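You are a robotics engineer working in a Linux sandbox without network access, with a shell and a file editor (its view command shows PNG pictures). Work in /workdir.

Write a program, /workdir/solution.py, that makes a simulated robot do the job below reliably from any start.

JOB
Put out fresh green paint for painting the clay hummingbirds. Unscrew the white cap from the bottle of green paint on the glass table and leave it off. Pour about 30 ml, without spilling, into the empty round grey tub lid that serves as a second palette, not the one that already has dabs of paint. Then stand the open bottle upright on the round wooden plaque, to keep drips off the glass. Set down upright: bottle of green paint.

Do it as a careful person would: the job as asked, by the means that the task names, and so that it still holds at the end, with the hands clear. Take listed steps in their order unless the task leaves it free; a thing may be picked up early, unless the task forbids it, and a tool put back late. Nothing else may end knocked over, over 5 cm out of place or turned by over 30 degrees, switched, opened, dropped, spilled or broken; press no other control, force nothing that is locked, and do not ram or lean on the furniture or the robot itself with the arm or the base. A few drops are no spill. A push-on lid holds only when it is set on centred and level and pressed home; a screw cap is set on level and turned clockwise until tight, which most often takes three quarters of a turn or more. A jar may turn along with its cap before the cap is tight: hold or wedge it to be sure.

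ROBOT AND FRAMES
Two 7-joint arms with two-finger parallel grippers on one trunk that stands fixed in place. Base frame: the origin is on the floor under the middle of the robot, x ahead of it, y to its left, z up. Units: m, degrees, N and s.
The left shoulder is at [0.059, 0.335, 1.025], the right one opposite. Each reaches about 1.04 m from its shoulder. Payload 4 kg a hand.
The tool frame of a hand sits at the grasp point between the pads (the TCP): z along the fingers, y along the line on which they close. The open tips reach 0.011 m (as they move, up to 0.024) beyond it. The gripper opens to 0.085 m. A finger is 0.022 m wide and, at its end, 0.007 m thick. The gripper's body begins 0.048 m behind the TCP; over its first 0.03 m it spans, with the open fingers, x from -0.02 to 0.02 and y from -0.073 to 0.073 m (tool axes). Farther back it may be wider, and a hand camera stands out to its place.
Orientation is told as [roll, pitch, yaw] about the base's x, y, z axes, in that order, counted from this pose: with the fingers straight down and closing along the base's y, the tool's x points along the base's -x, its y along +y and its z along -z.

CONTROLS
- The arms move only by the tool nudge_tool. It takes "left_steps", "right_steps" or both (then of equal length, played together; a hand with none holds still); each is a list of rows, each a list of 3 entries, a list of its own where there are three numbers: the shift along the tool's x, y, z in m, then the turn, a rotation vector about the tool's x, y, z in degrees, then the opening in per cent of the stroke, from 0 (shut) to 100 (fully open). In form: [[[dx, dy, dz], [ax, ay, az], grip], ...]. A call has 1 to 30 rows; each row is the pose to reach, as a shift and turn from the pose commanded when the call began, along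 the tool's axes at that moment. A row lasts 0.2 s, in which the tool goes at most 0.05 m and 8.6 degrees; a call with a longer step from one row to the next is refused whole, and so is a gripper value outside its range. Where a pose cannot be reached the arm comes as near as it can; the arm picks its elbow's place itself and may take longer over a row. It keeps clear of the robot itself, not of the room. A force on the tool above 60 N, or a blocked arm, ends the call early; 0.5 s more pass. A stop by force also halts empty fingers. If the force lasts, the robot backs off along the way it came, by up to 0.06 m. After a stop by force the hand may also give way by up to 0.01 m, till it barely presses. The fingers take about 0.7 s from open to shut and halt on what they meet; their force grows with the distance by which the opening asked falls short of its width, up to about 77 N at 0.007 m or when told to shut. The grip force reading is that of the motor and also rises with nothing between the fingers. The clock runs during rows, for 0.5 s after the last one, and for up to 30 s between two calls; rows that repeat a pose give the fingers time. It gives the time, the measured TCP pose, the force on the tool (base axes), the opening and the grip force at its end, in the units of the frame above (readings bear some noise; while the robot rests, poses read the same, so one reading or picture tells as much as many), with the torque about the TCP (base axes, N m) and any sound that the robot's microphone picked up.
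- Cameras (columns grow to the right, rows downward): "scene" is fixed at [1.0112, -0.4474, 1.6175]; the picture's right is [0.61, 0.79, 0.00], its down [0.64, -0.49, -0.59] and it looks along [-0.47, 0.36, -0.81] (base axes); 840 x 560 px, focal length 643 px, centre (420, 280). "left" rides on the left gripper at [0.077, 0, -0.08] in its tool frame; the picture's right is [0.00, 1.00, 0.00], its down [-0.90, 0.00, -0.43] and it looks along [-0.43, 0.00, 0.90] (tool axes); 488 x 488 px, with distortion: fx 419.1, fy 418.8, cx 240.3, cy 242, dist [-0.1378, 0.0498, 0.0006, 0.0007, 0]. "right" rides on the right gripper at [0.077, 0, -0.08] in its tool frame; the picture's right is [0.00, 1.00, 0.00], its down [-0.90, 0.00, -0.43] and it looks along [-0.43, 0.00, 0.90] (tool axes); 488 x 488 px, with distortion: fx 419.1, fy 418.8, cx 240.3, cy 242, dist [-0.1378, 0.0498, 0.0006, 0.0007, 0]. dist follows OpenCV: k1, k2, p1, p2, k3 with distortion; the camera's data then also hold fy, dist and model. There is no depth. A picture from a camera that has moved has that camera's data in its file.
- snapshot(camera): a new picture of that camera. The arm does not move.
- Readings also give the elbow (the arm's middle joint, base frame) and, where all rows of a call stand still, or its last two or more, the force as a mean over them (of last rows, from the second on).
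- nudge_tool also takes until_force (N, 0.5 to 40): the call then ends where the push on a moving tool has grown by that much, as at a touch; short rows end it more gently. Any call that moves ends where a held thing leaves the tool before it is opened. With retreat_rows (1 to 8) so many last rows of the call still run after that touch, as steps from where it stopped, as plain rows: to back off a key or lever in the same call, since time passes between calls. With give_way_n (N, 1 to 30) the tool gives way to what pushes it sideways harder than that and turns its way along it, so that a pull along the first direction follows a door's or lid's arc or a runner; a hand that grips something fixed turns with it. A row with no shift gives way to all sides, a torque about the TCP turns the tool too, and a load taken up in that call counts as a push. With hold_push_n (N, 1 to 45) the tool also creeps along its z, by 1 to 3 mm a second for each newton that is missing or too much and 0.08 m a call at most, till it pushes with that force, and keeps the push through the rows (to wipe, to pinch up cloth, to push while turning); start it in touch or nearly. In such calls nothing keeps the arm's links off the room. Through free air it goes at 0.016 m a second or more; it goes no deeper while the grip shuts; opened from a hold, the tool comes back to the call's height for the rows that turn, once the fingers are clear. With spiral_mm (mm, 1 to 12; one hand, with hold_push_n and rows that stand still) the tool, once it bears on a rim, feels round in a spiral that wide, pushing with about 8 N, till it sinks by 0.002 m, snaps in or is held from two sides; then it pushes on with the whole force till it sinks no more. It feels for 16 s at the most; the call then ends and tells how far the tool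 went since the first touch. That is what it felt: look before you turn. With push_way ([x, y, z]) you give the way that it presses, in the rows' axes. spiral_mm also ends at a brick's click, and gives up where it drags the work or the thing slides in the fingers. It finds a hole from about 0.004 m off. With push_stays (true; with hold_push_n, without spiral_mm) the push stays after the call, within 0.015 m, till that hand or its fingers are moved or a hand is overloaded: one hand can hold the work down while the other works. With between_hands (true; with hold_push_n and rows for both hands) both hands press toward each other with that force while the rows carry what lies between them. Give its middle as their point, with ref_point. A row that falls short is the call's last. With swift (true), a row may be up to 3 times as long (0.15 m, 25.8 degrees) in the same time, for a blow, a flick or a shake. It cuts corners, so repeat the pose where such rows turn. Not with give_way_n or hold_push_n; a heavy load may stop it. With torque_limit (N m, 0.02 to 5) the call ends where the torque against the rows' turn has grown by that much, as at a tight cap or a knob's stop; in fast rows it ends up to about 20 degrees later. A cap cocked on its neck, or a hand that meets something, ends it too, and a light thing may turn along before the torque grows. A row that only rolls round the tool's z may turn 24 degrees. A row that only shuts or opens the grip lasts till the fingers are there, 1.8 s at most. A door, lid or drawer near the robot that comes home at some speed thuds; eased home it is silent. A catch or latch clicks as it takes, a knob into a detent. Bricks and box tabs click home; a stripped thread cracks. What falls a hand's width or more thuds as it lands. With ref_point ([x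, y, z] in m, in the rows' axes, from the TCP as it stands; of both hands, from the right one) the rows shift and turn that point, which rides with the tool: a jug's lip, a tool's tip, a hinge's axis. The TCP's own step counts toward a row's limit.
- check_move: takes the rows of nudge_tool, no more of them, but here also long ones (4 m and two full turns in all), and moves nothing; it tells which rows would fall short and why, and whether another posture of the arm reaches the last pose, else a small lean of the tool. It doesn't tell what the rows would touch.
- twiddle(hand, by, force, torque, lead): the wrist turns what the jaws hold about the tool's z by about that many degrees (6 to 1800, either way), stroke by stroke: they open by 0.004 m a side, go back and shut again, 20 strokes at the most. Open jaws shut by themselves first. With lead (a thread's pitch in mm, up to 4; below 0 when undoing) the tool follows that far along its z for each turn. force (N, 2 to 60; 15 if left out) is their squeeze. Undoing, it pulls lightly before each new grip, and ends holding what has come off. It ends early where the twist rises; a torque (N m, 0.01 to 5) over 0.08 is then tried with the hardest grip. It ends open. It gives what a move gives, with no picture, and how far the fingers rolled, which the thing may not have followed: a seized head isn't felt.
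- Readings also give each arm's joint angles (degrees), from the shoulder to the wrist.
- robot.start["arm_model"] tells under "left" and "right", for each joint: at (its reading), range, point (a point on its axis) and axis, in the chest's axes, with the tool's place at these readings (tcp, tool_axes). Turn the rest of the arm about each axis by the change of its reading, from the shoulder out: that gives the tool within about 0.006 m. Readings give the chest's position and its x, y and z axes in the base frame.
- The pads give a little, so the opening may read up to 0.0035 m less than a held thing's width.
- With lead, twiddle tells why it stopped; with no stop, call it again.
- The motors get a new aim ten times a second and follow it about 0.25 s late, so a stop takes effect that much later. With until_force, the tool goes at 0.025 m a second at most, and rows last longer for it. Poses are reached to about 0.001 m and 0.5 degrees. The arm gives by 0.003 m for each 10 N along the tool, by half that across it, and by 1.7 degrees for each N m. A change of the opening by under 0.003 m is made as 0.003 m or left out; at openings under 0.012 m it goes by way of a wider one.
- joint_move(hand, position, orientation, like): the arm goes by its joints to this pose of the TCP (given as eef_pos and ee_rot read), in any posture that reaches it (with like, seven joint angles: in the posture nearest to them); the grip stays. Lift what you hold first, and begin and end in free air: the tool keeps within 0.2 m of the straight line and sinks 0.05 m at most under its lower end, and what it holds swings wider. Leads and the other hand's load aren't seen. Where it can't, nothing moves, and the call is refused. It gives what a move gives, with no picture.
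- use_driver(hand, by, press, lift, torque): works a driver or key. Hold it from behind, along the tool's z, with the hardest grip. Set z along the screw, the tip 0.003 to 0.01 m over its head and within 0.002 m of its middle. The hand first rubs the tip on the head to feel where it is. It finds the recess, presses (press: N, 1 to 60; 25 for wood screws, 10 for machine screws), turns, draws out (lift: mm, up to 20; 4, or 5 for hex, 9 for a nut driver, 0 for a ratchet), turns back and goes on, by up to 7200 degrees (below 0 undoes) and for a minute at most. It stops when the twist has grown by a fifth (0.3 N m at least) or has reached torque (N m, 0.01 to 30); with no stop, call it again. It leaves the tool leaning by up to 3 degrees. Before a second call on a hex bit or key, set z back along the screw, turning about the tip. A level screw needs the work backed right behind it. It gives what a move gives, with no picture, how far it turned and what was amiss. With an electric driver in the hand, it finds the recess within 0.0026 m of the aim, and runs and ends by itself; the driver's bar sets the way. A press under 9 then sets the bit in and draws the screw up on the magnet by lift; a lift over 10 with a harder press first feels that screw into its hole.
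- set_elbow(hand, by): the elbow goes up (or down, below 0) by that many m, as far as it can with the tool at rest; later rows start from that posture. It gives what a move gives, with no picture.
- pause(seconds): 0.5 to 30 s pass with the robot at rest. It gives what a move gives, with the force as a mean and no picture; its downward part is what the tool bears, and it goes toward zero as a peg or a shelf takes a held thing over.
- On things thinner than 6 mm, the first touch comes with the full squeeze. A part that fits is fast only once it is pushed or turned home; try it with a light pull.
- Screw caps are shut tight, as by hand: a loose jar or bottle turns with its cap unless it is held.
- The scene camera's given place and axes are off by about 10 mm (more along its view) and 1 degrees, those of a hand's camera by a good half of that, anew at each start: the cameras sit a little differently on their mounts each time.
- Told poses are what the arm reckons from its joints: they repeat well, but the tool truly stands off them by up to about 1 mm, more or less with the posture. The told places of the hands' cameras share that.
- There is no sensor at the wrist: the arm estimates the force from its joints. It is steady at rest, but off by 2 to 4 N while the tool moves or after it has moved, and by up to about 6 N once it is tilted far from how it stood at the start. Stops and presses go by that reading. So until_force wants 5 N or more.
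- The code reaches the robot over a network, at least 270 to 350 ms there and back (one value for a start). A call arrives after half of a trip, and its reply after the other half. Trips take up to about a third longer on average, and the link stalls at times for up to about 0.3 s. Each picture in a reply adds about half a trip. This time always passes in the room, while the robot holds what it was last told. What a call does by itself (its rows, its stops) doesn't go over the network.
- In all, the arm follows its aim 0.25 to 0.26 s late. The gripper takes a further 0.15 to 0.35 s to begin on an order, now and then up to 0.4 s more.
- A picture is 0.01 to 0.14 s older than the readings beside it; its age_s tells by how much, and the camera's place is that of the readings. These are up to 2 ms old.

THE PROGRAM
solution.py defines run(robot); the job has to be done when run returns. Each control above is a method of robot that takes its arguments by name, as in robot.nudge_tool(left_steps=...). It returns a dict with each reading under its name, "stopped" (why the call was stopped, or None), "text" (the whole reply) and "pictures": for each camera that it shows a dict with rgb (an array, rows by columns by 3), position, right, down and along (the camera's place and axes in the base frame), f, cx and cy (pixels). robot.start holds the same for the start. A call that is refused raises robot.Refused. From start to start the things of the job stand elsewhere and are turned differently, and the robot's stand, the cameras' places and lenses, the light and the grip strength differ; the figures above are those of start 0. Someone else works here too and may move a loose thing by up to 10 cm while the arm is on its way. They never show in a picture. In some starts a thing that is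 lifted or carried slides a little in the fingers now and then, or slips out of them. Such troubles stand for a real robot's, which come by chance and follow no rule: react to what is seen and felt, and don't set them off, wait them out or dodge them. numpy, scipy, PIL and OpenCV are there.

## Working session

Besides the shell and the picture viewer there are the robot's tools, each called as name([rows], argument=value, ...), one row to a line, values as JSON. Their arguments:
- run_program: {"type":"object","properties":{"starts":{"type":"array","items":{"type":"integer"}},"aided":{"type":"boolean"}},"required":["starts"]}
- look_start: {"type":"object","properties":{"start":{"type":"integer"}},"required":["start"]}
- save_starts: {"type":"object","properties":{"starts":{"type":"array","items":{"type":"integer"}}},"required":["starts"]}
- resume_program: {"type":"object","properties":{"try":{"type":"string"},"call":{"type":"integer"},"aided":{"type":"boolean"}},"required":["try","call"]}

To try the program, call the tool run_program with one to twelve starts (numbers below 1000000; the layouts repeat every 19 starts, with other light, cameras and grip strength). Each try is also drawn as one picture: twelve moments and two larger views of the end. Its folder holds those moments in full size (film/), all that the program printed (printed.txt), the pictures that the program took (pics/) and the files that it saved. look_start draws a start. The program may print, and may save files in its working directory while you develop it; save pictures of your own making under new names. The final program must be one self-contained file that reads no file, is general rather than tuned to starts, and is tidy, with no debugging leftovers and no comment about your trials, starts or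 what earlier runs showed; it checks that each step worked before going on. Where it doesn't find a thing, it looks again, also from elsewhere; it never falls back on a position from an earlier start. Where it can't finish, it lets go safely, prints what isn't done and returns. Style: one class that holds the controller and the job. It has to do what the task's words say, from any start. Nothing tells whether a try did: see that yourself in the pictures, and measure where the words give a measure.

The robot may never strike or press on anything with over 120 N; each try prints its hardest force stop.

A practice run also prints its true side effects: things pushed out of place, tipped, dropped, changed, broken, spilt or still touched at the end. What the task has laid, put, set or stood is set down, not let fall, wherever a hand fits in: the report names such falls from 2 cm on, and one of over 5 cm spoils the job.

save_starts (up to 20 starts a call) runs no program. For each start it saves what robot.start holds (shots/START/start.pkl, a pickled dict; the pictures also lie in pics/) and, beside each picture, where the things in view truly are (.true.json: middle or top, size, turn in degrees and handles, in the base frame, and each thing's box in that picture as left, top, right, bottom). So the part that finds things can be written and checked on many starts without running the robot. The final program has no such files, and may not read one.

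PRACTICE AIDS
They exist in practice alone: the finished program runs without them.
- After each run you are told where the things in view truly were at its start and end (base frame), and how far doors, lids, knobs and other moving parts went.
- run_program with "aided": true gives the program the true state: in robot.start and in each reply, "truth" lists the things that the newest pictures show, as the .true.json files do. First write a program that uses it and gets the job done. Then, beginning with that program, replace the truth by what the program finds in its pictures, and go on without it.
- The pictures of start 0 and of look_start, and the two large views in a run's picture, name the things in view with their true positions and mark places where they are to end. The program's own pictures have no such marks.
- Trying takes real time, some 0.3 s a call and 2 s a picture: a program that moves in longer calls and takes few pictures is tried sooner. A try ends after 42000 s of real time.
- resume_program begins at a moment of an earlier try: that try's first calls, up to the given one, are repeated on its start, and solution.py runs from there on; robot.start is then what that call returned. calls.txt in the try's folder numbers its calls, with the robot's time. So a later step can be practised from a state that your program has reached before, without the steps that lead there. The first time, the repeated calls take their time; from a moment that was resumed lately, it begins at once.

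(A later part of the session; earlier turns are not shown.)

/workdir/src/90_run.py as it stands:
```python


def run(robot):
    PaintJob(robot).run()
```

```bash
cd /workdir; ls; ls src dev; wc -l src/*.py; cat mk.sh
```

```text
dev
mk.sh
pics
runs
shots
solution.py
src
start0
dev:
A.py
B.py
a.jpg
b.jpg
ba.py
base.py
c.jpg
calib.py
chk.py
chk_lid.py
crop.py
dump.py
e1.py
e2.py
e3.py
e4.py
e5.py
e6.py
ends.py
fast.py
final1.py
final2.py
force.py
hand.py
holdseq.py
interrupt.py
lay.py
lib.py
log.txt
m0.jpg
m12.jpg
m18.jpg
m6.jpg
mont.py
mounts.pkl
mt.py
plantest.py
pours.py
probe.py
pud.py
reach.py
seq.py
show.py
skel.py
spots.py
stall.py
t1.py
t10.py
t11.py
t12.py
t2.py
t3.py
t4.py
t5.py
t6.py
t7.py
t8.py
t9.py
t9b.py
top.py
trace.py
v.py
wb.pkl
wb.py
wb2.py
wb3.py
wb4.py
wb5.py

src:
00_head.py
05_init.py
10_camera.py
12_fit.py
14_find.py
20_motion.py
30_bottle.py
40_job.py
90_run.py
  120 src/00_head.py
   12 src/05_init.py
   62 src/10_camera.py
  114 src/12_fit.py
   95 src/14_find.py
  195 src/20_motion.py
  147 src/30_bottle.py
  260 src/40_job.py
    4 src/90_run.py
 1009 total
#!/bin/bash
# mk.sh [extra files]: no argument builds the final program
cd /workdir
(cat src/00_head.py; echo; echo "class PaintJob:"; cat src/05*.py src/[1-8]*.py; if [ $# = 0 ]; then cat src/90_run.py; else cat "$@"; fi) > solution.py
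python -m pyflakes solution.py 2>/dev/null; python -c "import ast;ast.parse(open('solution.py').read())"
```

```bash
cd /workdir; cat src/30_bottle.py
```

```text
    # ------------------------------------------------------ handling the bottle

    def best_hand(self, cost):
        """The hand with the lower cost. Changing hands counts against it."""
        hand = min(OTHER, key=lambda hand: cost(hand) + (8 if hand != (self.holder or "right") else 0))
        if not np.isfinite(cost(hand)):
            raise RuntimeError("neither hand reaches far enough")
        return hand

    def approach(self, hand):
        """Closes in on the bottle, looking at each step. Backs out and returns False if it isn't where it was."""
        foot = self.places["bottle"]
        heading = self.plan_heading(hand, foot)[1]
        self.travel(hand, *self.grasp_pose(foot, heading, *APPROACH[0]))
        way_back = []
        for way in APPROACH[1:] + [None]:
            seen = self.sight(self.look(hand), "bottle")
            if not seen or apart(foot, self.places["bottle"]) > (0.007 if way is None else 0.015):
                for pose in reversed(way_back):
                    self.move(hand, *pose)
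                if not seen:
                    self.find("bottle")
                return False
            if way is not None:
                foot = self.places["bottle"]
                way_back.append(self.pose(hand))
                self.move(hand, *self.grasp_pose(foot, heading, *way), step=0.025)
        return True

    def take_bottle(self, wanted=None):
        """Gets the bottle into a hand, if need be into the wanted one by way of the table."""
        for _ in range(8):
            if self.holder and wanted in (None, self.holder):
                return
            if self.holder:
                self.put_bottle_down(lambda spot: self.plan_heading(wanted, spot)[0])
            foot = self.places["bottle"]
            in_reach = wanted and np.isfinite(self.plan_heading(wanted, foot)[0])
            hand = wanted if in_reach else self.best_hand(lambda hand: self.plan_heading(hand, foot)[0])
            if self.approach(hand):
                self.close_on_bottle(hand)
        raise RuntimeError("the bottle could not be taken")

    def close_on_bottle(self, hand):
        self.holder, self.in_hand = hand, self.nominal_in_hand()
        self.grip(hand, ON_BOTTLE)
        place, axes = self.pose(hand)
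        foot = self.places["bottle"]
        centred = foot - axes[:, 1] * (axes[:, 1] @ (foot - place))
        self.assume("bottle", at_height(centred, foot[2]), 0.002)
        self.sight(self.look(hand), "bottle")
        self.check_hold()

    def bottle_pose(self):
        """The foot and the axes of the bottle in the hand."""
        place, axes = self.pose(self.holder)
        return place + axes @ self.in_hand[0], axes @ self.in_hand[1]

    def holding_pose(self, foot, heading):
        """The pose of the hand in which the bottle is upright at foot."""
        axes = turn(UP, heading) @ self.in_hand[1].T
        return foot - axes @ self.in_hand[0], axes

    def check_hold(self):
        """Makes sure that the bottle is in the fingers, and measures how it lies there."""
        if not self.holds(self.holder, "bottle"):
            raise RuntimeError("the bottle is not in the fingers")
        view = self.look(self.holder)
        place, axes = self.pose(self.holder)
        foot, bottle_axes = self.bottle_pose()
        ahead, across, along = bottle_axes.T
        motions = [[*0.008 * ahead, 0, 0, 0], [*0.003 * across, 0, 0, 0], [*0.008 * along, 0, 0, 0],
                   [*-0.09 * np.radians(8) * ahead, *8 * across]]
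        fits = []
        for sunk, lean in ((0, 0), (0.012, 0), (0, 15), (0, -15), (0.024, 0)):
            leaning = turn(across, lean) @ bottle_axes
            start = foot + GRASP_HEIGHT * (along - leaning[:, 2]) - sunk * along
            fits.append(self.fit_outline(view, self.parts_of("bottle"), start, leaning, motions))
            if fits[-1][2] > 0.55:
                break
        foot, bottle_axes, support = max(fits, key=lambda fit: fit[2])
        if support < 0.3:
            raise RuntimeError("the bottle is not seen in the fingers")
        self.in_hand = axes.T @ (foot - place), axes.T @ bottle_axes

    def check_firm_hold(self, slack=1.0):
        self.check_hold()
        foot, axes = self.in_hand
        proper_foot, proper_axes = self.nominal_in_hand()
        slid = np.linalg.norm(foot - proper_foot + GRASP_HEIGHT * (axes - proper_axes)[:, 2])
        if slid > 0.014 * slack or np.linalg.norm(turn_between(axes, proper_axes)) > 12 * slack:
            raise RuntimeError("the bottle has slid in the fingers")

    def carry(self, goal, heading, check):
        """Carries the bottle upright and low to over a place, along the free front of the table."""
        foot, axes = self.bottle_pose()
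        start, first = at_height(foot, TABLE + CARRY_HEIGHT), bearing(axes[:, 0])
        goal = at_height(goal, start[2])
        if abs(foot[2] - start[2]) > 0.004:
            self.lifted = True
            self.move(self.holder, *self.holding_pose(start, first), step=0.01)
            check()
        corners = [start, goal]
        if apart(start, goal) > 0.12:
            corners[1:1] = [np.minimum(corner, [self.front + 0.16, np.inf, np.inf]) for corner in (start, goal)]
        done, length = 0.0, np.linalg.norm(np.diff(corners, axis=0), axis=1).sum()
        for a, b in zip(corners, corners[1:]):
            legs = int(np.ceil(apart(a, b) / 0.12))
            for leg in range(1, legs + 1):
                done += apart(a, b) / legs
                pose = self.holding_pose(a + (b - a) * leg / legs, first + (heading - first) * done / length)
                self.move(self.holder, *pose, step=0.02, degrees=3.0)
                check()

    def set_down(self, goal):
        """Lowers the upright bottle onto goal. Returns whether it came to stand at that height."""
        heading = bearing(self.bottle_pose()[1][:, 0])
        self.move(self.holder, *self.holding_pose(goal + 0.010 * UP, heading), step=0.008, degrees=3.0)
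        above = self.lower_to_touch(self.holder, self.holding_pose(goal, heading)[0][2])
        self.check_hold()
        foot = self.bottle_pose()[0]
        self.lifted = above < -0.007 or abs(foot[2] - goal[2]) > 0.006
        self.assume("bottle", at_height(foot, goal[2]), 0.004)
        return not self.lifted

    def put_bottle_down(self, cost):
        """Stands the bottle on a free spot near by, and lets go of it."""
        foot = self.bottle_pose()[0]
        spot, heading = self.plan_standing(self.holder, lambda spot: cost(spot) + apart(spot, foot) / 0.1)
        self.carry(spot, heading, self.check_hold)
        if not self.set_down(spot):
            raise RuntimeError("the bottle does not stand on the table")
        self.release()

    def release(self):
        """Opens the hand that holds the bottle and backs it out."""
        hand, foot = self.holder, self.bottle_pose()[0]
        if self.lifted:
            self.assume("bottle", at_height(foot, TABLE))
        self.holder, self.lifted = None, False
        self.grip(hand, OPEN)
        place, axes = self.pose(hand)
        heading = bearing(axes[:, 2])
        for back, up, pitch in APPROACH[-3::-2]:
            away = place - back * level(heading) + up * UP
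            self.follow(hand, self.line(hand, away, pointing(heading, pitch), 0.02, 5.0))
```

```bash
cd /workdir; cat src/00_head.py src/05_init.py src/10_camera.py src/12_fit.py src/14_find.py
```

```text
"""Uncap the green paint, pour 30 ml into the spare tub lid, stand the bottle on the plaque."""
import cv2
import numpy as np
from scipy.spatial.transform import Rotation

UP = np.array([0.0, 0.0, 1.0])
TABLE = 0.74
CLEAR = TABLE + 0.27  # an empty hand passes over everything at this height
FINGERS_DOWN = np.diag([-1.0, 1.0, -1.0])
OTHER = {"left": "right", "right": "left"}
INWARD = {"left": -1, "right": 1}
THINGS = ("lid", "plaque", "bottle")

# Sizes of the things, in m.
RADIUS = {"bottle": 0.023, "lid": 0.063, "plaque": 0.045, "cap": 0.0135}
BOTTLE_HEIGHT, MOUTH_RADIUS, CAP_FOOT, PLAQUE_HEIGHT = 0.123, 0.011, 0.107, 0.012

# Outlines: convex parts from the foot up, each as rings of (radius, height).
BODY = [[(0.0215, 0.0), (0.0228, 0.005), (0.0228, 0.0782)],
        [(0.0228, 0.0782), (0.0228, 0.0816)],
        [(0.0228, 0.0816), (0.0228, 0.088), (0.0222, 0.091), (0.017, 0.0974), (0.012, 0.1015)],
        [(0.0134, 0.103), (0.0134, 0.1044)]]
CAP = [[(0.0139, 0.108), (0.0139, 0.125), (0.0134, 0.1268)]]
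NECK = [[(0.0105, 0.1046), (0.0105, 0.1235)], [(0.0095, 0.1235)]]
OUTLINES = {"lid": [[(0.0595, 0.0014), (0.0633, 0.0075)]],
            "plaque": [[(0.0447, 0.002), (0.0447, 0.011)], [(0.044, 0.0118)]]}

# Colours: the middle and the tolerance of lightness (against the picture's), warmth and greenness.
COLOURS = {"white": ((0.85, 0.0, 0.0), (0.45, 0.18, 0.06)),
           "pale green": ((0.15, 0.0, 0.19), (0.45, 0.22, 0.07)),
           "label": ((0.15, 0.12, 0.01), (0.50, 0.22, 0.04)),
           "grey": ((0.55, 0.0, 0.02), (0.40, 0.16, 0.04)),
           "paint": ((-0.4, 0.0, 0.9), (1.1, 0.60, 0.55)),
           "wood": ((0.50, 0.45, 0.07), (0.30, 0.18, 0.025))}
FLOOR = (0.83, 0.06)  # warmth and greenness
# The score for outline and colour from which a thing counts as seen at a new place.
SURE = {"lid": 0.48, "plaque": 0.36, "bottle": 0.25}

# The paint is thick and lies in a round puddle: its area in cm2 is PUDDLE * ml ** 0.8.
DOSE, PUDDLE = 30.0, 4.95
AFTERFLOW = 1.5  # ml that still come while the bottle is tilted back
SHORTFALL = 5.0  # ml that are too few to top up, as thick paint starts from rest with a gush

# The grasps: the bottle is held from the side with the camera on top, the cap from above.
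GRASP_HEIGHT, GRASP_PITCH, GRASP_DEPTH = 0.060, 12.0, 0.003
CAP_GRASP_HEIGHT = 0.132
CARRY_HEIGHT = 0.024
# The way in to the bottle: how far back, how far up and how far pitched the hand is at each look.
APPROACH = [(0.10, 0.14, 30), (0.09, 0.08, 22), (0.07, 0.04, 15), (0.04, 0.012, 12), (0.0, 0.0, 12)]
OPEN, AROUND_CAP, ON_BOTTLE, ON_CAP = 100.0, 55.0, 35.0, 20.0
SAFE_TILT, FULL_TILT = 45.0, 140.0

# Points on the outline of a hand that holds the bottle, in tool axes.
HAND = np.array(
    [[x, y, 0.02] for x in (-0.011, 0.011) for y in (-0.032, 0.032)]
    + [[x, y, z] for x in (-0.02, 0.02) for y in (-0.068, 0.068) for z in (-0.035, -0.1)]
    + [[x, y, z] for x in (-0.06, 0.1) for y in (-0.02, 0.02) for z in (-0.075, -0.115)]
    + [[0.085, y, -0.14] for y in (-0.047, 0.047)]
    + [[x, y, z] for x in (-0.035, 0.035) for y in (-0.035, 0.035) for z in (-0.15, -0.31)])


def unit(v):
    return np.asarray(v, float) / np.linalg.norm(v)


def level(heading):
    """The level unit vector with this heading in degrees."""
    return np.array([np.cos(np.radians(heading)), np.sin(np.radians(heading)), 0.0])


def bearing(v):
    return np.degrees(np.arctan2(v[1], v[0]))


def turn(axis, degrees):
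    return Rotation.from_rotvec(np.asarray(axis, float) * degrees, degrees=True).as_matrix()


def turn_between(a, b):
    """The rotation vector in degrees, in the axes of a, that leads from a to b."""
    return Rotation.from_matrix(a.T @ b).as_rotvec(degrees=True)


def pointing(heading, pitch):
    """Tool axes with the fingers along a heading, pitched down, and the camera on top."""
    z = turn(np.cross(UP, level(heading)), pitch) @ level(heading)
    y = np.cross(level(heading), UP)
    return np.column_stack([np.cross(y, z), y, z])


def ring(radius, height, count):
    angles = np.linspace(0, 2 * np.pi, count, endpoint=False)
    return np.column_stack([radius * np.cos(angles), radius * np.sin(angles), np.full(count, height)])


def ramp(value, zero, one):
    """0 at zero, 1 at one, straight in between."""
    return np.clip((value - zero) / (one - zero), 0, 1)


def tones(rgb):
    """Lightness, warmth and greenness as logarithms. The last two do not depend on the exposure."""
    red, green, blue = np.moveaxis(np.log(rgb + 8), -1, 0)
    return (red + green + blue) / 3, red - blue, green - (red + blue) / 2


def from_segment(points, a, b):
    """The level distance of points from the segment between a and b."""
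    share = np.clip((points - a)[:, :2] @ (b - a)[:2] / (apart(a, b) ** 2 + 1e-9), 0, 1)
    return apart(points, a + share[:, None] * (b - a))


def at_height(point, z):
    return np.array([point[0], point[1], z])


def apart(a, b):
    """The level distance between points."""
    return np.linalg.norm(np.asarray(a)[..., :2] - np.asarray(b)[..., :2], axis=-1)

    """Sees, plans and moves. One hand holds the bottle, the other unscrews the cap and watches."""

    def __init__(self, robot):
        self.robot, self.state = robot, robot.start
        self.grips = dict.fromkeys(OTHER, OPEN)
        self.shoulders = {hand: np.add(robot.start["arm_model"][hand]["point"][1], robot.start["chest position"])
                          for hand in OTHER}
        self.gains = {camera: self.white_balance(picture) for camera, picture in robot.start["pictures"].items()}
        self.holder, self.in_hand, self.lifted, self.tilt = None, None, False, 0.0
        self.capped, self.pouring, self.poured, self.stood = True, False, False, False
        self.front, self.millilitres, self.last_tilt = None, 0.0, SAFE_TILT + 18
        self.start_belief()

    # ----------------------------------------------------------------- cameras

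    def look(self, camera):
        return self.view_of(camera, self.robot.snapshot(camera=camera)["pictures"][camera])

    @staticmethod
    def white_balance(picture):
        """The gains that give the wooden floor, the warmest large surface in a picture, its own colour."""
        _, warmth, greenness = tones(cv2.GaussianBlur(np.asarray(picture["rgb"], np.float32), (0, 0), 2))
        low, high = np.percentile(warmth, (85, 95))
        floor = (warmth >= low) & (warmth <= high)
        warm = np.clip(warmth[floor].mean() - FLOOR[0], -0.25, 0.25)
        green = np.clip(greenness[floor].mean() - FLOOR[1], -0.04, 0.04)
        return np.exp([green / 3 - warm / 2, -2 * green / 3, green / 3 + warm / 2]).astype(np.float32)

    def view_of(self, camera, picture):
        """A balanced and smoothed picture with its camera's data."""
        axes = np.column_stack([picture[key] for key in ("right", "down", "along")])
        rgb = cv2.GaussianBlur(np.asarray(picture["rgb"], np.float32) * self.gains[camera], (0, 0), 0.9)
        return {"camera": camera, "rgb": rgb, "light": np.median(tones(rgb[::4, ::4])[0]),
                "eye": np.array(picture["position"], float), "axes": Rotation.from_matrix(axes).as_matrix(),
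                "focal": np.array([picture["f"], picture.get("fy", picture["f"])]),
                "centre": np.array([picture["cx"], picture["cy"]]), "dist": picture.get("dist", np.zeros(5))}

    def mounted(self, view):
        """The place and the axes of a view's camera, corrected by what is known of its mount."""
        mount = self.belief[self.slots[view["camera"]]]
        return view["eye"] + view["axes"] @ mount[:3], view["axes"] @ Rotation.from_rotvec(mount[3:]).as_matrix()

    def project(self, view, points):
        eye, axes = self.mounted(view)
        local = (points - eye) @ axes
        x, y = np.moveaxis(local[..., :2] / np.maximum(local[..., 2:], 1e-3), -1, 0).clip(-2, 2)
        k1, k2, p1, p2, k3 = view["dist"]
        r2 = x * x + y * y
        gain = 1 + r2 * (k1 + r2 * (k2 + r2 * k3))
        bent = (x * gain + 2 * p1 * x * y + p2 * (r2 + 2 * x * x), y * gain + 2 * p2 * x * y + p1 * (r2 + 2 * y * y))
        return np.stack(bent, -1) * view["focal"] + view["centre"]

    @staticmethod
    def sample(view, pixels):
        """The colours at the pixels, NaN outside the picture."""
        flat = pixels.reshape(-1, 2).astype(np.float32)
        padded = np.pad(flat, ((0, -len(flat) % 1024), (0, 0))).reshape(-1, 1024, 2)
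        colours = cv2.remap(view["rgb"], padded, None, cv2.INTER_LINEAR, borderValue=(np.nan,) * 3)
        return colours.reshape(-1, 3)[:len(flat)].reshape(pixels.shape[:-1] + (3,))

    def colours_at(self, view, points):
        return self.sample(view, self.project(view, points))

    def find_front(self, views):
        """The x of the dark bar that runs under the glass, about 0.025 m behind its front edge, or None."""
        xs = np.arange(0.45, 0.90, 0.004)
        strips = []
        for view in views:
            x, y = np.meshgrid(xs, view["eye"][1] + np.arange(-0.2, 0.2, 0.004), indexing="ij")
            strips.append(self.colours_at(view, np.stack([x, y, np.full_like(x, TABLE - 0.012)], -1))[..., 0])
        red = np.log(np.median(np.nan_to_num(np.hstack(strips), nan=255.0), axis=1) + 12)
        depth = np.median(red) - np.convolve(red, np.ones(7) / 7, "valid")
        return float(xs[3 + depth.argmax()]) if depth.max() > 0.25 else None

    # ---------------------------------------------------------------- outlines

    def outline(self, view, parts, foot, axes):
        """The visible edge points of a round thing in its own axes, and their normals in the picture."""
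        points, normals, hulls = [], [], []
        for part in reversed(parts):
            local = np.vstack([ring(radius, height, 48) for radius, height in part])
            pixels = self.project(view, foot + local @ axes.T).astype(np.float32)
            order = cv2.convexHull(pixels, returnPoints=False).ravel()
            loop = np.append(order, order[0])
            sides = np.diff(pixels[loop], axis=0)
            lengths = np.linalg.norm(sides, axis=1) + 1e-6
            ends = np.cumsum(lengths)
            stations = np.arange(0, ends[-1], max(ends[-1] / 90, 2.0))
            side = np.searchsorted(ends, stations)
            share = (1 - (ends[side] - stations) / lengths[side])[:, None]
            edge = pixels[loop[side]] + share * sides[side]
            shown = [all(cv2.pointPolygonTest(hull, (float(u), float(v)), True) < -1.5 for hull in hulls)
                     for u, v in edge]
            points.append((local[loop[side]] * (1 - share) + local[loop[side + 1]] * share)[shown])
            normals.append((sides[side][:, ::-1] * [1, -1] / lengths[side, None])[shown])
            hulls.append(pixels[order])
        return np.vstack(points), np.vstack(normals)

    def edge_strength(self, view, pixels, normals, width):
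        step = self.sample(view, pixels + width * normals) - self.sample(view, pixels - width * normals)
        return np.linalg.norm(step, axis=-1) / np.exp(view["light"])

    def fit_outline(self, view, parts, foot, axes, motions):
        """Lays an outline on the picture's edges by an ever narrower random search.

        Each motion is a shift of the foot and a turn in degrees about it: the first reach of the search.
        Returns the foot, the axes and the share of the outline that is seen.
        """
        chance, spread = np.random.default_rng(0), 0.6 * np.eye(len(motions))
        for _ in range(3 * len(motions)):
            points, normals = self.outline(view, parts, foot, axes)
            trials = np.vstack([np.zeros(len(motions)), chance.standard_normal((250, len(motions))) @ spread.T])
            steps = trials @ motions
            turned = Rotation.from_rotvec(steps[:, 3:], degrees=True).as_matrix() @ axes
            pixels = self.project(view, (foot + steps[:, :3])[:, None] + points @ turned.transpose(0, 2, 1))
            width = np.clip(np.abs(pixels - pixels[0]).mean() / 2.5, 1.2, 8.0)
            strength = np.nan_to_num(self.edge_strength(view, pixels, normals, width))
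            best = np.argsort(-np.sqrt(strength.clip(0, 1.5)).mean(1))[:20]
            foot, axes = foot + steps[best[0], :3], turned[best[0]]
            scatter = trials[best] - trials[best[0]]
            spread = np.linalg.cholesky(scatter.T @ scatter / len(best) + 0.05 * spread @ spread.T)
        return foot, axes, self.support(view, parts, foot, axes)

    def support(self, view, parts, foot, axes):
        """The share of an outline that lies on an edge."""
        points, normals = self.outline(view, parts, foot, axes)
        pixels = self.project(view, foot + points @ axes.T)
        offsets = np.arange(-4, 4.1, 1.0)[:, None, None]
        strength = np.nan_to_num(self.edge_strength(view, pixels + offsets * normals, normals, 1.2))
        across = strength[3:6].max(0)
        along = self.edge_strength(view, pixels, normals[:, ::-1] * [1, -1], 1.2)
        on_edge = (across > 0.05) & (across > 3 * along) & (across > 1.3 * np.minimum(strength[0], strength[-1]))
        return float(np.mean(on_edge & (across >= 0.9 * strength[1:-1].max(0))))

    def parts_of(self, thing):
        return BODY + (CAP if self.capped else NECK) if thing == "bottle" else OUTLINES[thing]

    def fit_standing(self, view, thing, foot, reach=0.012):
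        """Fits an upright thing near foot: across the line of sight and, by its size, along it."""
        parts = self.parts_of(thing)
        ray = foot + parts[-1][-1][1] * UP - self.mounted(view)[0]
        across = unit(np.cross(ray, view["axes"][:, 1]))
        shifts = (reach * across, reach * unit(np.cross(ray, across)), 0.06 * ray)
        foot, _, support = self.fit_outline(view, parts, foot, np.eye(3), [[*shift, 0, 0, 0] for shift in shifts])
        return foot, support

    # ------------------------------------------------- places and camera mounts

    def start_belief(self):
        """Sets up a Kalman filter over the errors of the camera mounts and the places of the things."""
        self.slots = {name: slice(6 * i, 6 * i + 6) for i, name in enumerate(("left", "right", "scene"))}
        self.slots.update({name: slice(18 + 2 * i, 20 + 2 * i) for i, name in enumerate(RADIUS)})
        self.belief = np.zeros(18 + 2 * len(RADIUS))
        sigmas = ([0.0035] * 3 + [0.006] * 3) * 2 + [0.008] * 3 + [0.012] * 3 + [1.0] * 2 * len(RADIUS)
        self.spread = np.diag(np.square(sigmas))
        self.heights = {}

    @property
    def places(self):
        """The foot of each thing that has been found."""
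        return {thing: at_height(self.belief[self.slots[thing]], z) for thing, z in self.heights.items()}

    def assume(self, thing, foot, sigma=0.1):
        """Forgets what was seen of a thing's place and takes it to be near foot."""
        slot = self.slots[thing]
        self.belief[slot], self.heights[thing] = foot[:2], foot[2]
        self.spread[slot, :] = self.spread[:, slot] = 0
        self.spread[slot, slot] = np.eye(2) * sigma ** 2

    def note(self, view, thing, foot):
        """Takes in a sighting, unless its height is amiss. One that contradicts the earlier ones replaces them."""
        ray = foot + self.parts_of(thing)[-1][-1][1] * UP - self.mounted(view)[0]
        model = np.zeros((3, len(self.belief)))
        model[:2, self.slots[thing]] = np.eye(2)
        model[:, self.slots[view["camera"]]] = np.hstack([-view["axes"], np.cross(ray, view["axes"].T).T])
        noise = np.eye(3) * (0.0007 + 0.002 * np.linalg.norm(ray)) ** 2 + np.outer(ray, ray) * 0.02 ** 2
        doubt = model @ self.spread @ model.T + noise
        on_plaque = thing == "bottle" and "plaque" in self.places and apart(foot, self.places["plaque"]) < 0.035
        height = TABLE + on_plaque * PLAQUE_HEIGHT
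        if (foot[2] - height) ** 2 > 16 * doubt[2, 2]:
            return False
        miss = foot - at_height(self.belief[self.slots[thing]], height)
        if self.heights.get(thing) != height or miss @ np.linalg.solve(doubt, miss) > 20:
            self.assume(thing, at_height(foot, height))
        gain = self.spread @ model.T @ np.linalg.inv(model @ self.spread @ model.T + noise)
        self.belief += gain @ (foot - self.places[thing])
        self.spread -= gain @ model @ self.spread
        return True

    # ----------------------------------------------------------------- finding

    def share_of(self, view, points, colour):
        """The share of the points, along the last axis but one, that show a colour."""
        middle, tolerance = COLOURS[colour]
        seen = np.stack(tones(self.colours_at(view, points)), -1) - [view["light"], 0, 0]
        return np.nan_to_num(ramp(np.abs(seen - middle) / tolerance, 1.6, 1.0).prod(-1)).mean(-1)

    def likeness(self, view, thing, feet):
        """From 0 to 1: how well the colours agree with the thing standing at each of the feet."""
        feet = feet[:, None]
        if thing != "bottle":
            radius, colour = RADIUS[thing], "grey" if thing == "lid" else "wood"
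            height = OUTLINES[thing][-1][-1][1]
            inside = np.vstack([ring(radius * share, height, int(16 * share + 0.5)) for share in (0.3, 0.6, 0.85)])
            around = self.share_of(view, feet + ring(radius + 0.009, height / 2, 16), colour)
            share = self.share_of(view, feet + inside, colour)
            if thing == "lid" and self.pouring:
                share = share + self.share_of(view, feet + inside, "paint")
            return share * (1 - 0.7 * around)
        facing = np.arctan2(*(view["eye"] - feet)[..., 1::-1].T).T + np.linspace(-1, 1, 7)
        outward = np.stack([np.cos(facing), np.sin(facing), 0 * facing], -1)
        shoulder = self.share_of(view, feet + 0.021 * outward + 0.092 * UP, "pale green")
        label = self.share_of(view, feet + 0.023 * outward + 0.070 * UP, "label")
        if self.capped:
            top = self.share_of(view, feet + ring(0.008, 0.127, 7), "white")
        else:
            top = self.share_of(view, feet + 0.0105 * outward + 0.114 * UP, "pale green")
        return shoulder * (0.4 + 0.6 * label) * (0.2 + 0.8 * top)

    def search(self, view, thing):
        """The foot of a thing as a picture shows it, or None."""
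        known = self.places.get(thing)
        middle, span = ([0.78, 0, TABLE], (0.27, 0.58)) if known is None else (known, (0.25, 0.25))
        x, y = np.meshgrid(np.arange(-span[0], span[0], 0.005), np.arange(-span[1], span[1], 0.005))
        feet = middle + np.column_stack([x.ravel(), y.ravel(), np.zeros(x.size)])
        scores = self.likeness(view, thing, feet)
        starts = [] if known is None else [known]
        while len(starts) < 4 and scores.max() > 0.3:
            distances = apart(feet, feet[scores.argmax()])
            starts.append(np.average(feet, axis=0, weights=scores ** 6 * (distances < 0.02)))
            scores[distances < 0.04] = 0
        found = [(-1.0, None)]
        for start in starts:
            foot, support = self.fit_standing(view, thing, start)
            score = support * self.likeness(view, thing, foot[None])[0]
            in_place = known is not None and apart(foot, known) < 0.015 and support > 0.46
            if (score > SURE[thing] or in_place) and abs(foot[2] - TABLE) < 0.06:
                found.append((score, foot))
        return max(found, key=lambda option: option[0])[1]

    def sight(self, view, thing):
        """Looks for a thing in a picture and notes its place. Returns whether it is there."""
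        foot = self.search(view, thing)
        return foot is not None and self.note(view, thing, foot)

    def overlook(self, hand, target):
        """A picture of a place on the table from well above it."""
        heading = 0.7 * bearing(target - self.shoulders[hand])
        poses = [self.camera_pose(target, heading, *how) for how in ((62, 0.48), (52, 0.52), (42, 0.62), (35, 0.75))]
        self.travel(hand, *min(poses, key=lambda pose: self.strain(hand, [pose])))
        return self.look(hand)

    def find(self, thing):
        """Looks for a thing where it was last seen, then with the scene camera, then all over the table."""
        free = [hand for hand in OTHER if hand != self.holder]

        def seen_at(target):
            hand = min(free, key=lambda hand: apart(target, self.shoulders[hand]))
            return self.sight(self.overlook(hand, target), thing)

        if thing in self.places and seen_at(self.places[thing]):
            return
        self.heights.pop(thing, None)
        for x, y in ((0.75, 0.0), (0.75, -0.3), (0.75, 0.3), (0.9, 0.15), (0.9, -0.15)):
            if self.sight(self.look("scene"), thing) and seen_at(self.places[thing]):
                return
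            self.heights.pop(thing, None)
            if seen_at(np.array([x, y, TABLE])):
                return
        raise RuntimeError(f"the {thing} is not found")

    def puddle_area(self, view):
        """The area of the paint in the lid in cm2. Its hull takes in what reflections wash out."""
        steps = np.arange(-0.06, 0.0601, 0.0005)
        x, y = np.meshgrid(steps, steps)
        colours = self.colours_at(view, self.places["lid"] + np.stack([x, y, np.full_like(x, 0.003)], -1))
        green = np.nan_to_num(tones(colours)[2]) * (np.hypot(x, y) < 0.06)
        brush = cv2.getStructuringElement(cv2.MORPH_ELLIPSE, (15, 15))
        paint = cv2.morphologyEx((green > 0.16).astype(np.uint8), cv2.MORPH_OPEN, brush)
        patches = cv2.findContours(paint, cv2.RETR_EXTERNAL, cv2.CHAIN_APPROX_NONE)[0]
        if not patches or green[paint > 0].max() < 0.45:
            return 0.0
        return cv2.contourArea(cv2.convexHull(max(patches, key=cv2.contourArea))) * 0.05 ** 2
```

```bash
cd /workdir; cat src/20_motion.py
```

```text
    # ------------------------------------------------------------------ motion

    def call(self, control, **arguments):
        self.state = getattr(self.robot, control)(**arguments)
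        return self.state

    def pose(self, hand):
        axes = Rotation.from_euler("xyz", self.state[hand + "_ee_rot"], degrees=True).as_matrix()
        return np.array(self.state[hand + "_eef_pos"], float), axes @ FINGERS_DOWN

    def follow(self, hand, poses, **options):
        """Plays the poses as rows. Returns why it was stopped, or None."""
        for first in range(0, len(poses), 30):
            place, axes = self.pose(hand)
            rows = [[(axes.T @ (p - place)).tolist(), turn_between(axes, r).tolist(), self.grips[hand]]
                    for p, r in poses[first:first + 30]]
            stopped = self.call("nudge_tool", **{hand + "_steps": rows}, **options)["stopped"]
            if stopped:
                return stopped
        return None

    def line(self, hand, place, axes, step, degrees):
        """Poses on the straight way to a pose, eased at both ends."""
        start, start_axes = self.pose(hand)
        spin = turn_between(start_axes, axes)
        rows = int(max(np.linalg.norm(place - start) / step, np.linalg.norm(spin) / degrees)) + 2
        shares = np.cumsum(np.minimum(np.minimum(np.arange(rows), np.arange(rows)[::-1]) + 0.5, 1.0))
        return [(start + (place - start) * s, start_axes @ turn(spin, s)) for s in shares / shares[-1]]

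    def is_at(self, hand, place, axes, within=0.004):
        now, now_axes = self.pose(hand)
        return np.linalg.norm(now - place) < within and np.linalg.norm(turn_between(now_axes, axes)) < 2.5

    def move(self, hand, place, axes=None, step=0.035, degrees=7.0):
        """A straight move that has to arrive."""
        axes = self.pose(hand)[1] if axes is None else axes
        for _ in range(2):
            stopped = self.follow(hand, self.line(hand, place, axes, step, degrees))
            if stopped:
                raise RuntimeError(f"the {hand} hand was stopped: {stopped}")
            if self.is_at(hand, place, axes):
                return
        raise RuntimeError(f"the {hand} hand does not reach {np.round(place, 3)}")

    def rise(self, hand, z):
        """Takes an empty hand up to a height, drawing it in where the arm would be too short."""
        place, axes = self.pose(hand)
        if place[2] < z - 0.01:
            place = at_height(place, z)
            while self.stretch(hand, place, axes) > 0.70:
                place = place + 0.01 * level(bearing(self.shoulders[hand] - place))
            self.follow(hand, self.line(hand, place, axes, 0.035, 7.0))

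    def travel(self, hand, place, axes):
        """Brings an empty hand to a pose by way of the free air over the things."""
        other = OTHER[hand]
        if other != self.holder and np.linalg.norm(self.pose(other)[0] - place) < 0.3:
            self.swing(other, *self.camera_pose(np.array([0.7, -0.45 * INWARD[other], TABLE]), 0, 64, 0.56))
        self.swing(hand, place, axes)

    def swing(self, hand, place, axes):
        self.rise(hand, CLEAR)
        above = at_height(place, max(place[2], CLEAR))
        while self.stretch(hand, above, axes) > 0.71:
            above = above + 0.01 * level(bearing(self.shoulders[hand] - above))
        angles = Rotation.from_matrix(axes @ FINGERS_DOWN).as_euler("xyz", degrees=True)
        try:
            self.call("joint_move", hand=hand, position=above.tolist(), orientation=angles.tolist(),
                      like=[0, 45, 0, 90, 0, 0, 0])
        except self.robot.Refused:
            self.move(hand, above, axes)
        if not self.is_at(hand, place, axes):
            self.move(hand, place, axes)

    def grip(self, hand, opening):
        self.grips[hand] = opening
        self.call("nudge_tool", **{hand + "_steps": [[[0, 0, 0], [0, 0, 0], opening]]})

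    def holds(self, hand, thing):
        """Whether the fingers are shut on something as wide as the thing."""
        opening = self.state[hand + "_opening"]
        return -0.008 < opening - 2 * RADIUS[thing] < 0.004 and opening > self.grips[hand] / 100 * 0.085 + 0.003

    def lower_to_touch(self, hand, expected):
        """Lowers the hand till what it holds stands. Returns how far above the expected height it did."""
        place, axes = self.pose(hand)
        for _ in range(4):
            rows = self.line(hand, at_height(place, expected - 0.008), axes, 0.002, 5.0)
            stopped = self.follow(hand, rows, until_force=6.0)
            if not stopped or self.pose(hand)[0][2] < expected + 0.004:
                break
        return self.pose(hand)[0][2] - expected

    # ---------------------------------------------------------------- planning

    def stretch(self, hand, place, axes):
        """The distance from the shoulder to the wrist at a pose of the tool."""
        return np.linalg.norm(place - 0.31 * axes[:, 2] - self.shoulders[hand], axis=-1)

    def strain(self, hand, poses):
        """0 for poses in easy reach, growing toward the arm's limits, infinite past them."""
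        spans = np.array([self.stretch(hand, *pose) for pose in poses])
        if spans.max() > 0.728 or spans.min() < 0.27:
            return np.inf
        return (max(spans.max() - 0.66, 0) / 0.06) ** 2 + (max(0.36 - spans.min(), 0) / 0.06) ** 2

    @staticmethod
    def grasp_pose(foot, heading, back=0.0, up=0.0, pitch=GRASP_PITCH):
        """The pose that holds a bottle standing at foot, or one on the way there."""
        return foot + (GRASP_HEIGHT + up) * UP - (GRASP_DEPTH + back) * level(heading), pointing(heading, pitch)

    def plan_heading(self, hand, foot):
        """The cost and the heading of the best side grasp at foot."""
        radial = bearing(foot - self.shoulders[hand])
        options = []
        for heading in radial + INWARD[hand] * np.arange(-25, 46, 5):
            poses = [self.grasp_pose(foot, heading, *way) for way in APPROACH]
            options.append((self.strain(hand, poses) + ((heading - 0.7 * radial) / 40) ** 2, heading))
        return min(options)

    def free_spots(self, clearances):
        """Places on the front strip of the glass, well inside its edge, that keep these distances from things."""
        x, y = np.meshgrid(self.front + np.arange(0.025, 0.126, 0.01), np.arange(-0.46, 0.501, 0.01))
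        spots = np.column_stack([x.ravel(), y.ravel(), np.full(x.size, TABLE)])
        for thing, clearance in clearances.items():
            if thing in self.places:
                spots = spots[apart(spots, self.places[thing]) > RADIUS[thing] + clearance]
        return spots

    def plan_standing(self, hand, cost):
        """The free spot for the bottle with the least cost that the hand reaches, and its heading."""
        spots = self.free_spots({"lid": 0.045, "plaque": 0.045, "cap": 0.07})
        costs = np.array([cost(spot) for spot in spots])
        for index in np.argsort(costs):
            strain, heading = self.plan_heading(hand, spots[index])
            if np.isfinite(costs[index]) and strain < 2.5:
                return spots[index], heading
        raise RuntimeError("there is no free spot for the bottle in reach")

    def cap_strain(self, hand, foot):
        return self.strain(hand, [(foot + (CAP_GRASP_HEIGHT + 0.04) * UP, FINGERS_DOWN)])

    def camera_pose(self, target, heading, elevation, distance):
        """The pose in which a hand's camera looks at the target along a heading, from this high and far."""
        axes = pointing(heading, elevation - 25.5)
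        eye = target - distance * pointing(heading, elevation)[:, 2]
        return eye - axes @ [0.077, 0.0, -0.081], axes

    @staticmethod
    def pour_pose(lid, toward, tilt, in_hand):
        """The lowest safe pose with the bottle tilted toward a heading and its lip over the lid's middle.

        in_hand is the bottle's foot and its axes in the tool frame: x away from the palm, z to the mouth.
        toward is that heading together with the side of the hand that it lies on, +1 for the left.
        """
        heading, side = toward
        foot, bottle_axes = in_hand
        ahead = level(heading - 90 * side)
        axes = turn(ahead, -side * tilt) @ np.column_stack([ahead, np.cross(UP, ahead), UP]) @ bottle_axes.T
        lip = axes @ (foot + bottle_axes @ [0, side * MOUTH_RADIUS, BOTTLE_HEIGHT])
        heel = axes @ (foot + bottle_axes @ [0, side * RADIUS["bottle"], 0])
        lowest = min((HAND @ axes.T)[:, 2].min(), heel[2], lip[2])
        return at_height(lid - lip, TABLE + CARRY_HEIGHT - lowest), axes

    def nominal_in_hand(self):
        place, axes = self.grasp_pose(np.zeros(3), 0.0)
        return -axes.T @ place, axes.T

    def intrusion(self, points, target):
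        """The cost of reaching into the low space behind a target, where other things stand."""
        depths = np.maximum(points[:, 0] - max(target[0], self.front + 0.12), 0)
        return (np.max(depths * (points[:, 2] < TABLE + 0.16)) / 0.03) ** 2

    def plan_watch(self, hand, target, heading, elevation, nearest):
        """The cost and the pose of the best close look at a target, roughly along a heading."""
        options = []
        for aside in (-20, -10, 0, 10, 20):
            for farther in (0.0, 0.04, 0.08, 0.13):
                place, axes = self.camera_pose(target + 0.015 * UP, heading + aside, elevation, nearest + farther)
                cost = self.strain(hand, [(place, axes)]) + self.intrusion(place + HAND @ axes.T, target)
                options.append((cost + 5 * farther + (aside / 30) ** 2, (place, axes)))
        return min(options, key=lambda option: option[0])

    def plan_pour(self, hand):
        """The cost, the way to tilt and the other hand's watching pose of the best pour."""
        lid, side = self.places["lid"], INWARD[hand]
        options = []
        for heading in side * np.arange(85, 161, 5):
            poses = [self.pour_pose(lid, (heading, side), tilt, self.nominal_in_hand()) for tilt in (0, 60, 90, 120)]
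            heel = lid - BOTTLE_HEIGHT * level(heading)
            cost = self.strain(hand, poses) + self.intrusion(heel[None], lid) + ((side * heading - 115) / 40) ** 2
            watching, pose = self.plan_watch(OTHER[hand], lid, heading + 180 - 10 * side, 46, 0.27)
            options.append((cost + watching, (heading, side), pose))
        return min(options, key=lambda option: option[0])
```

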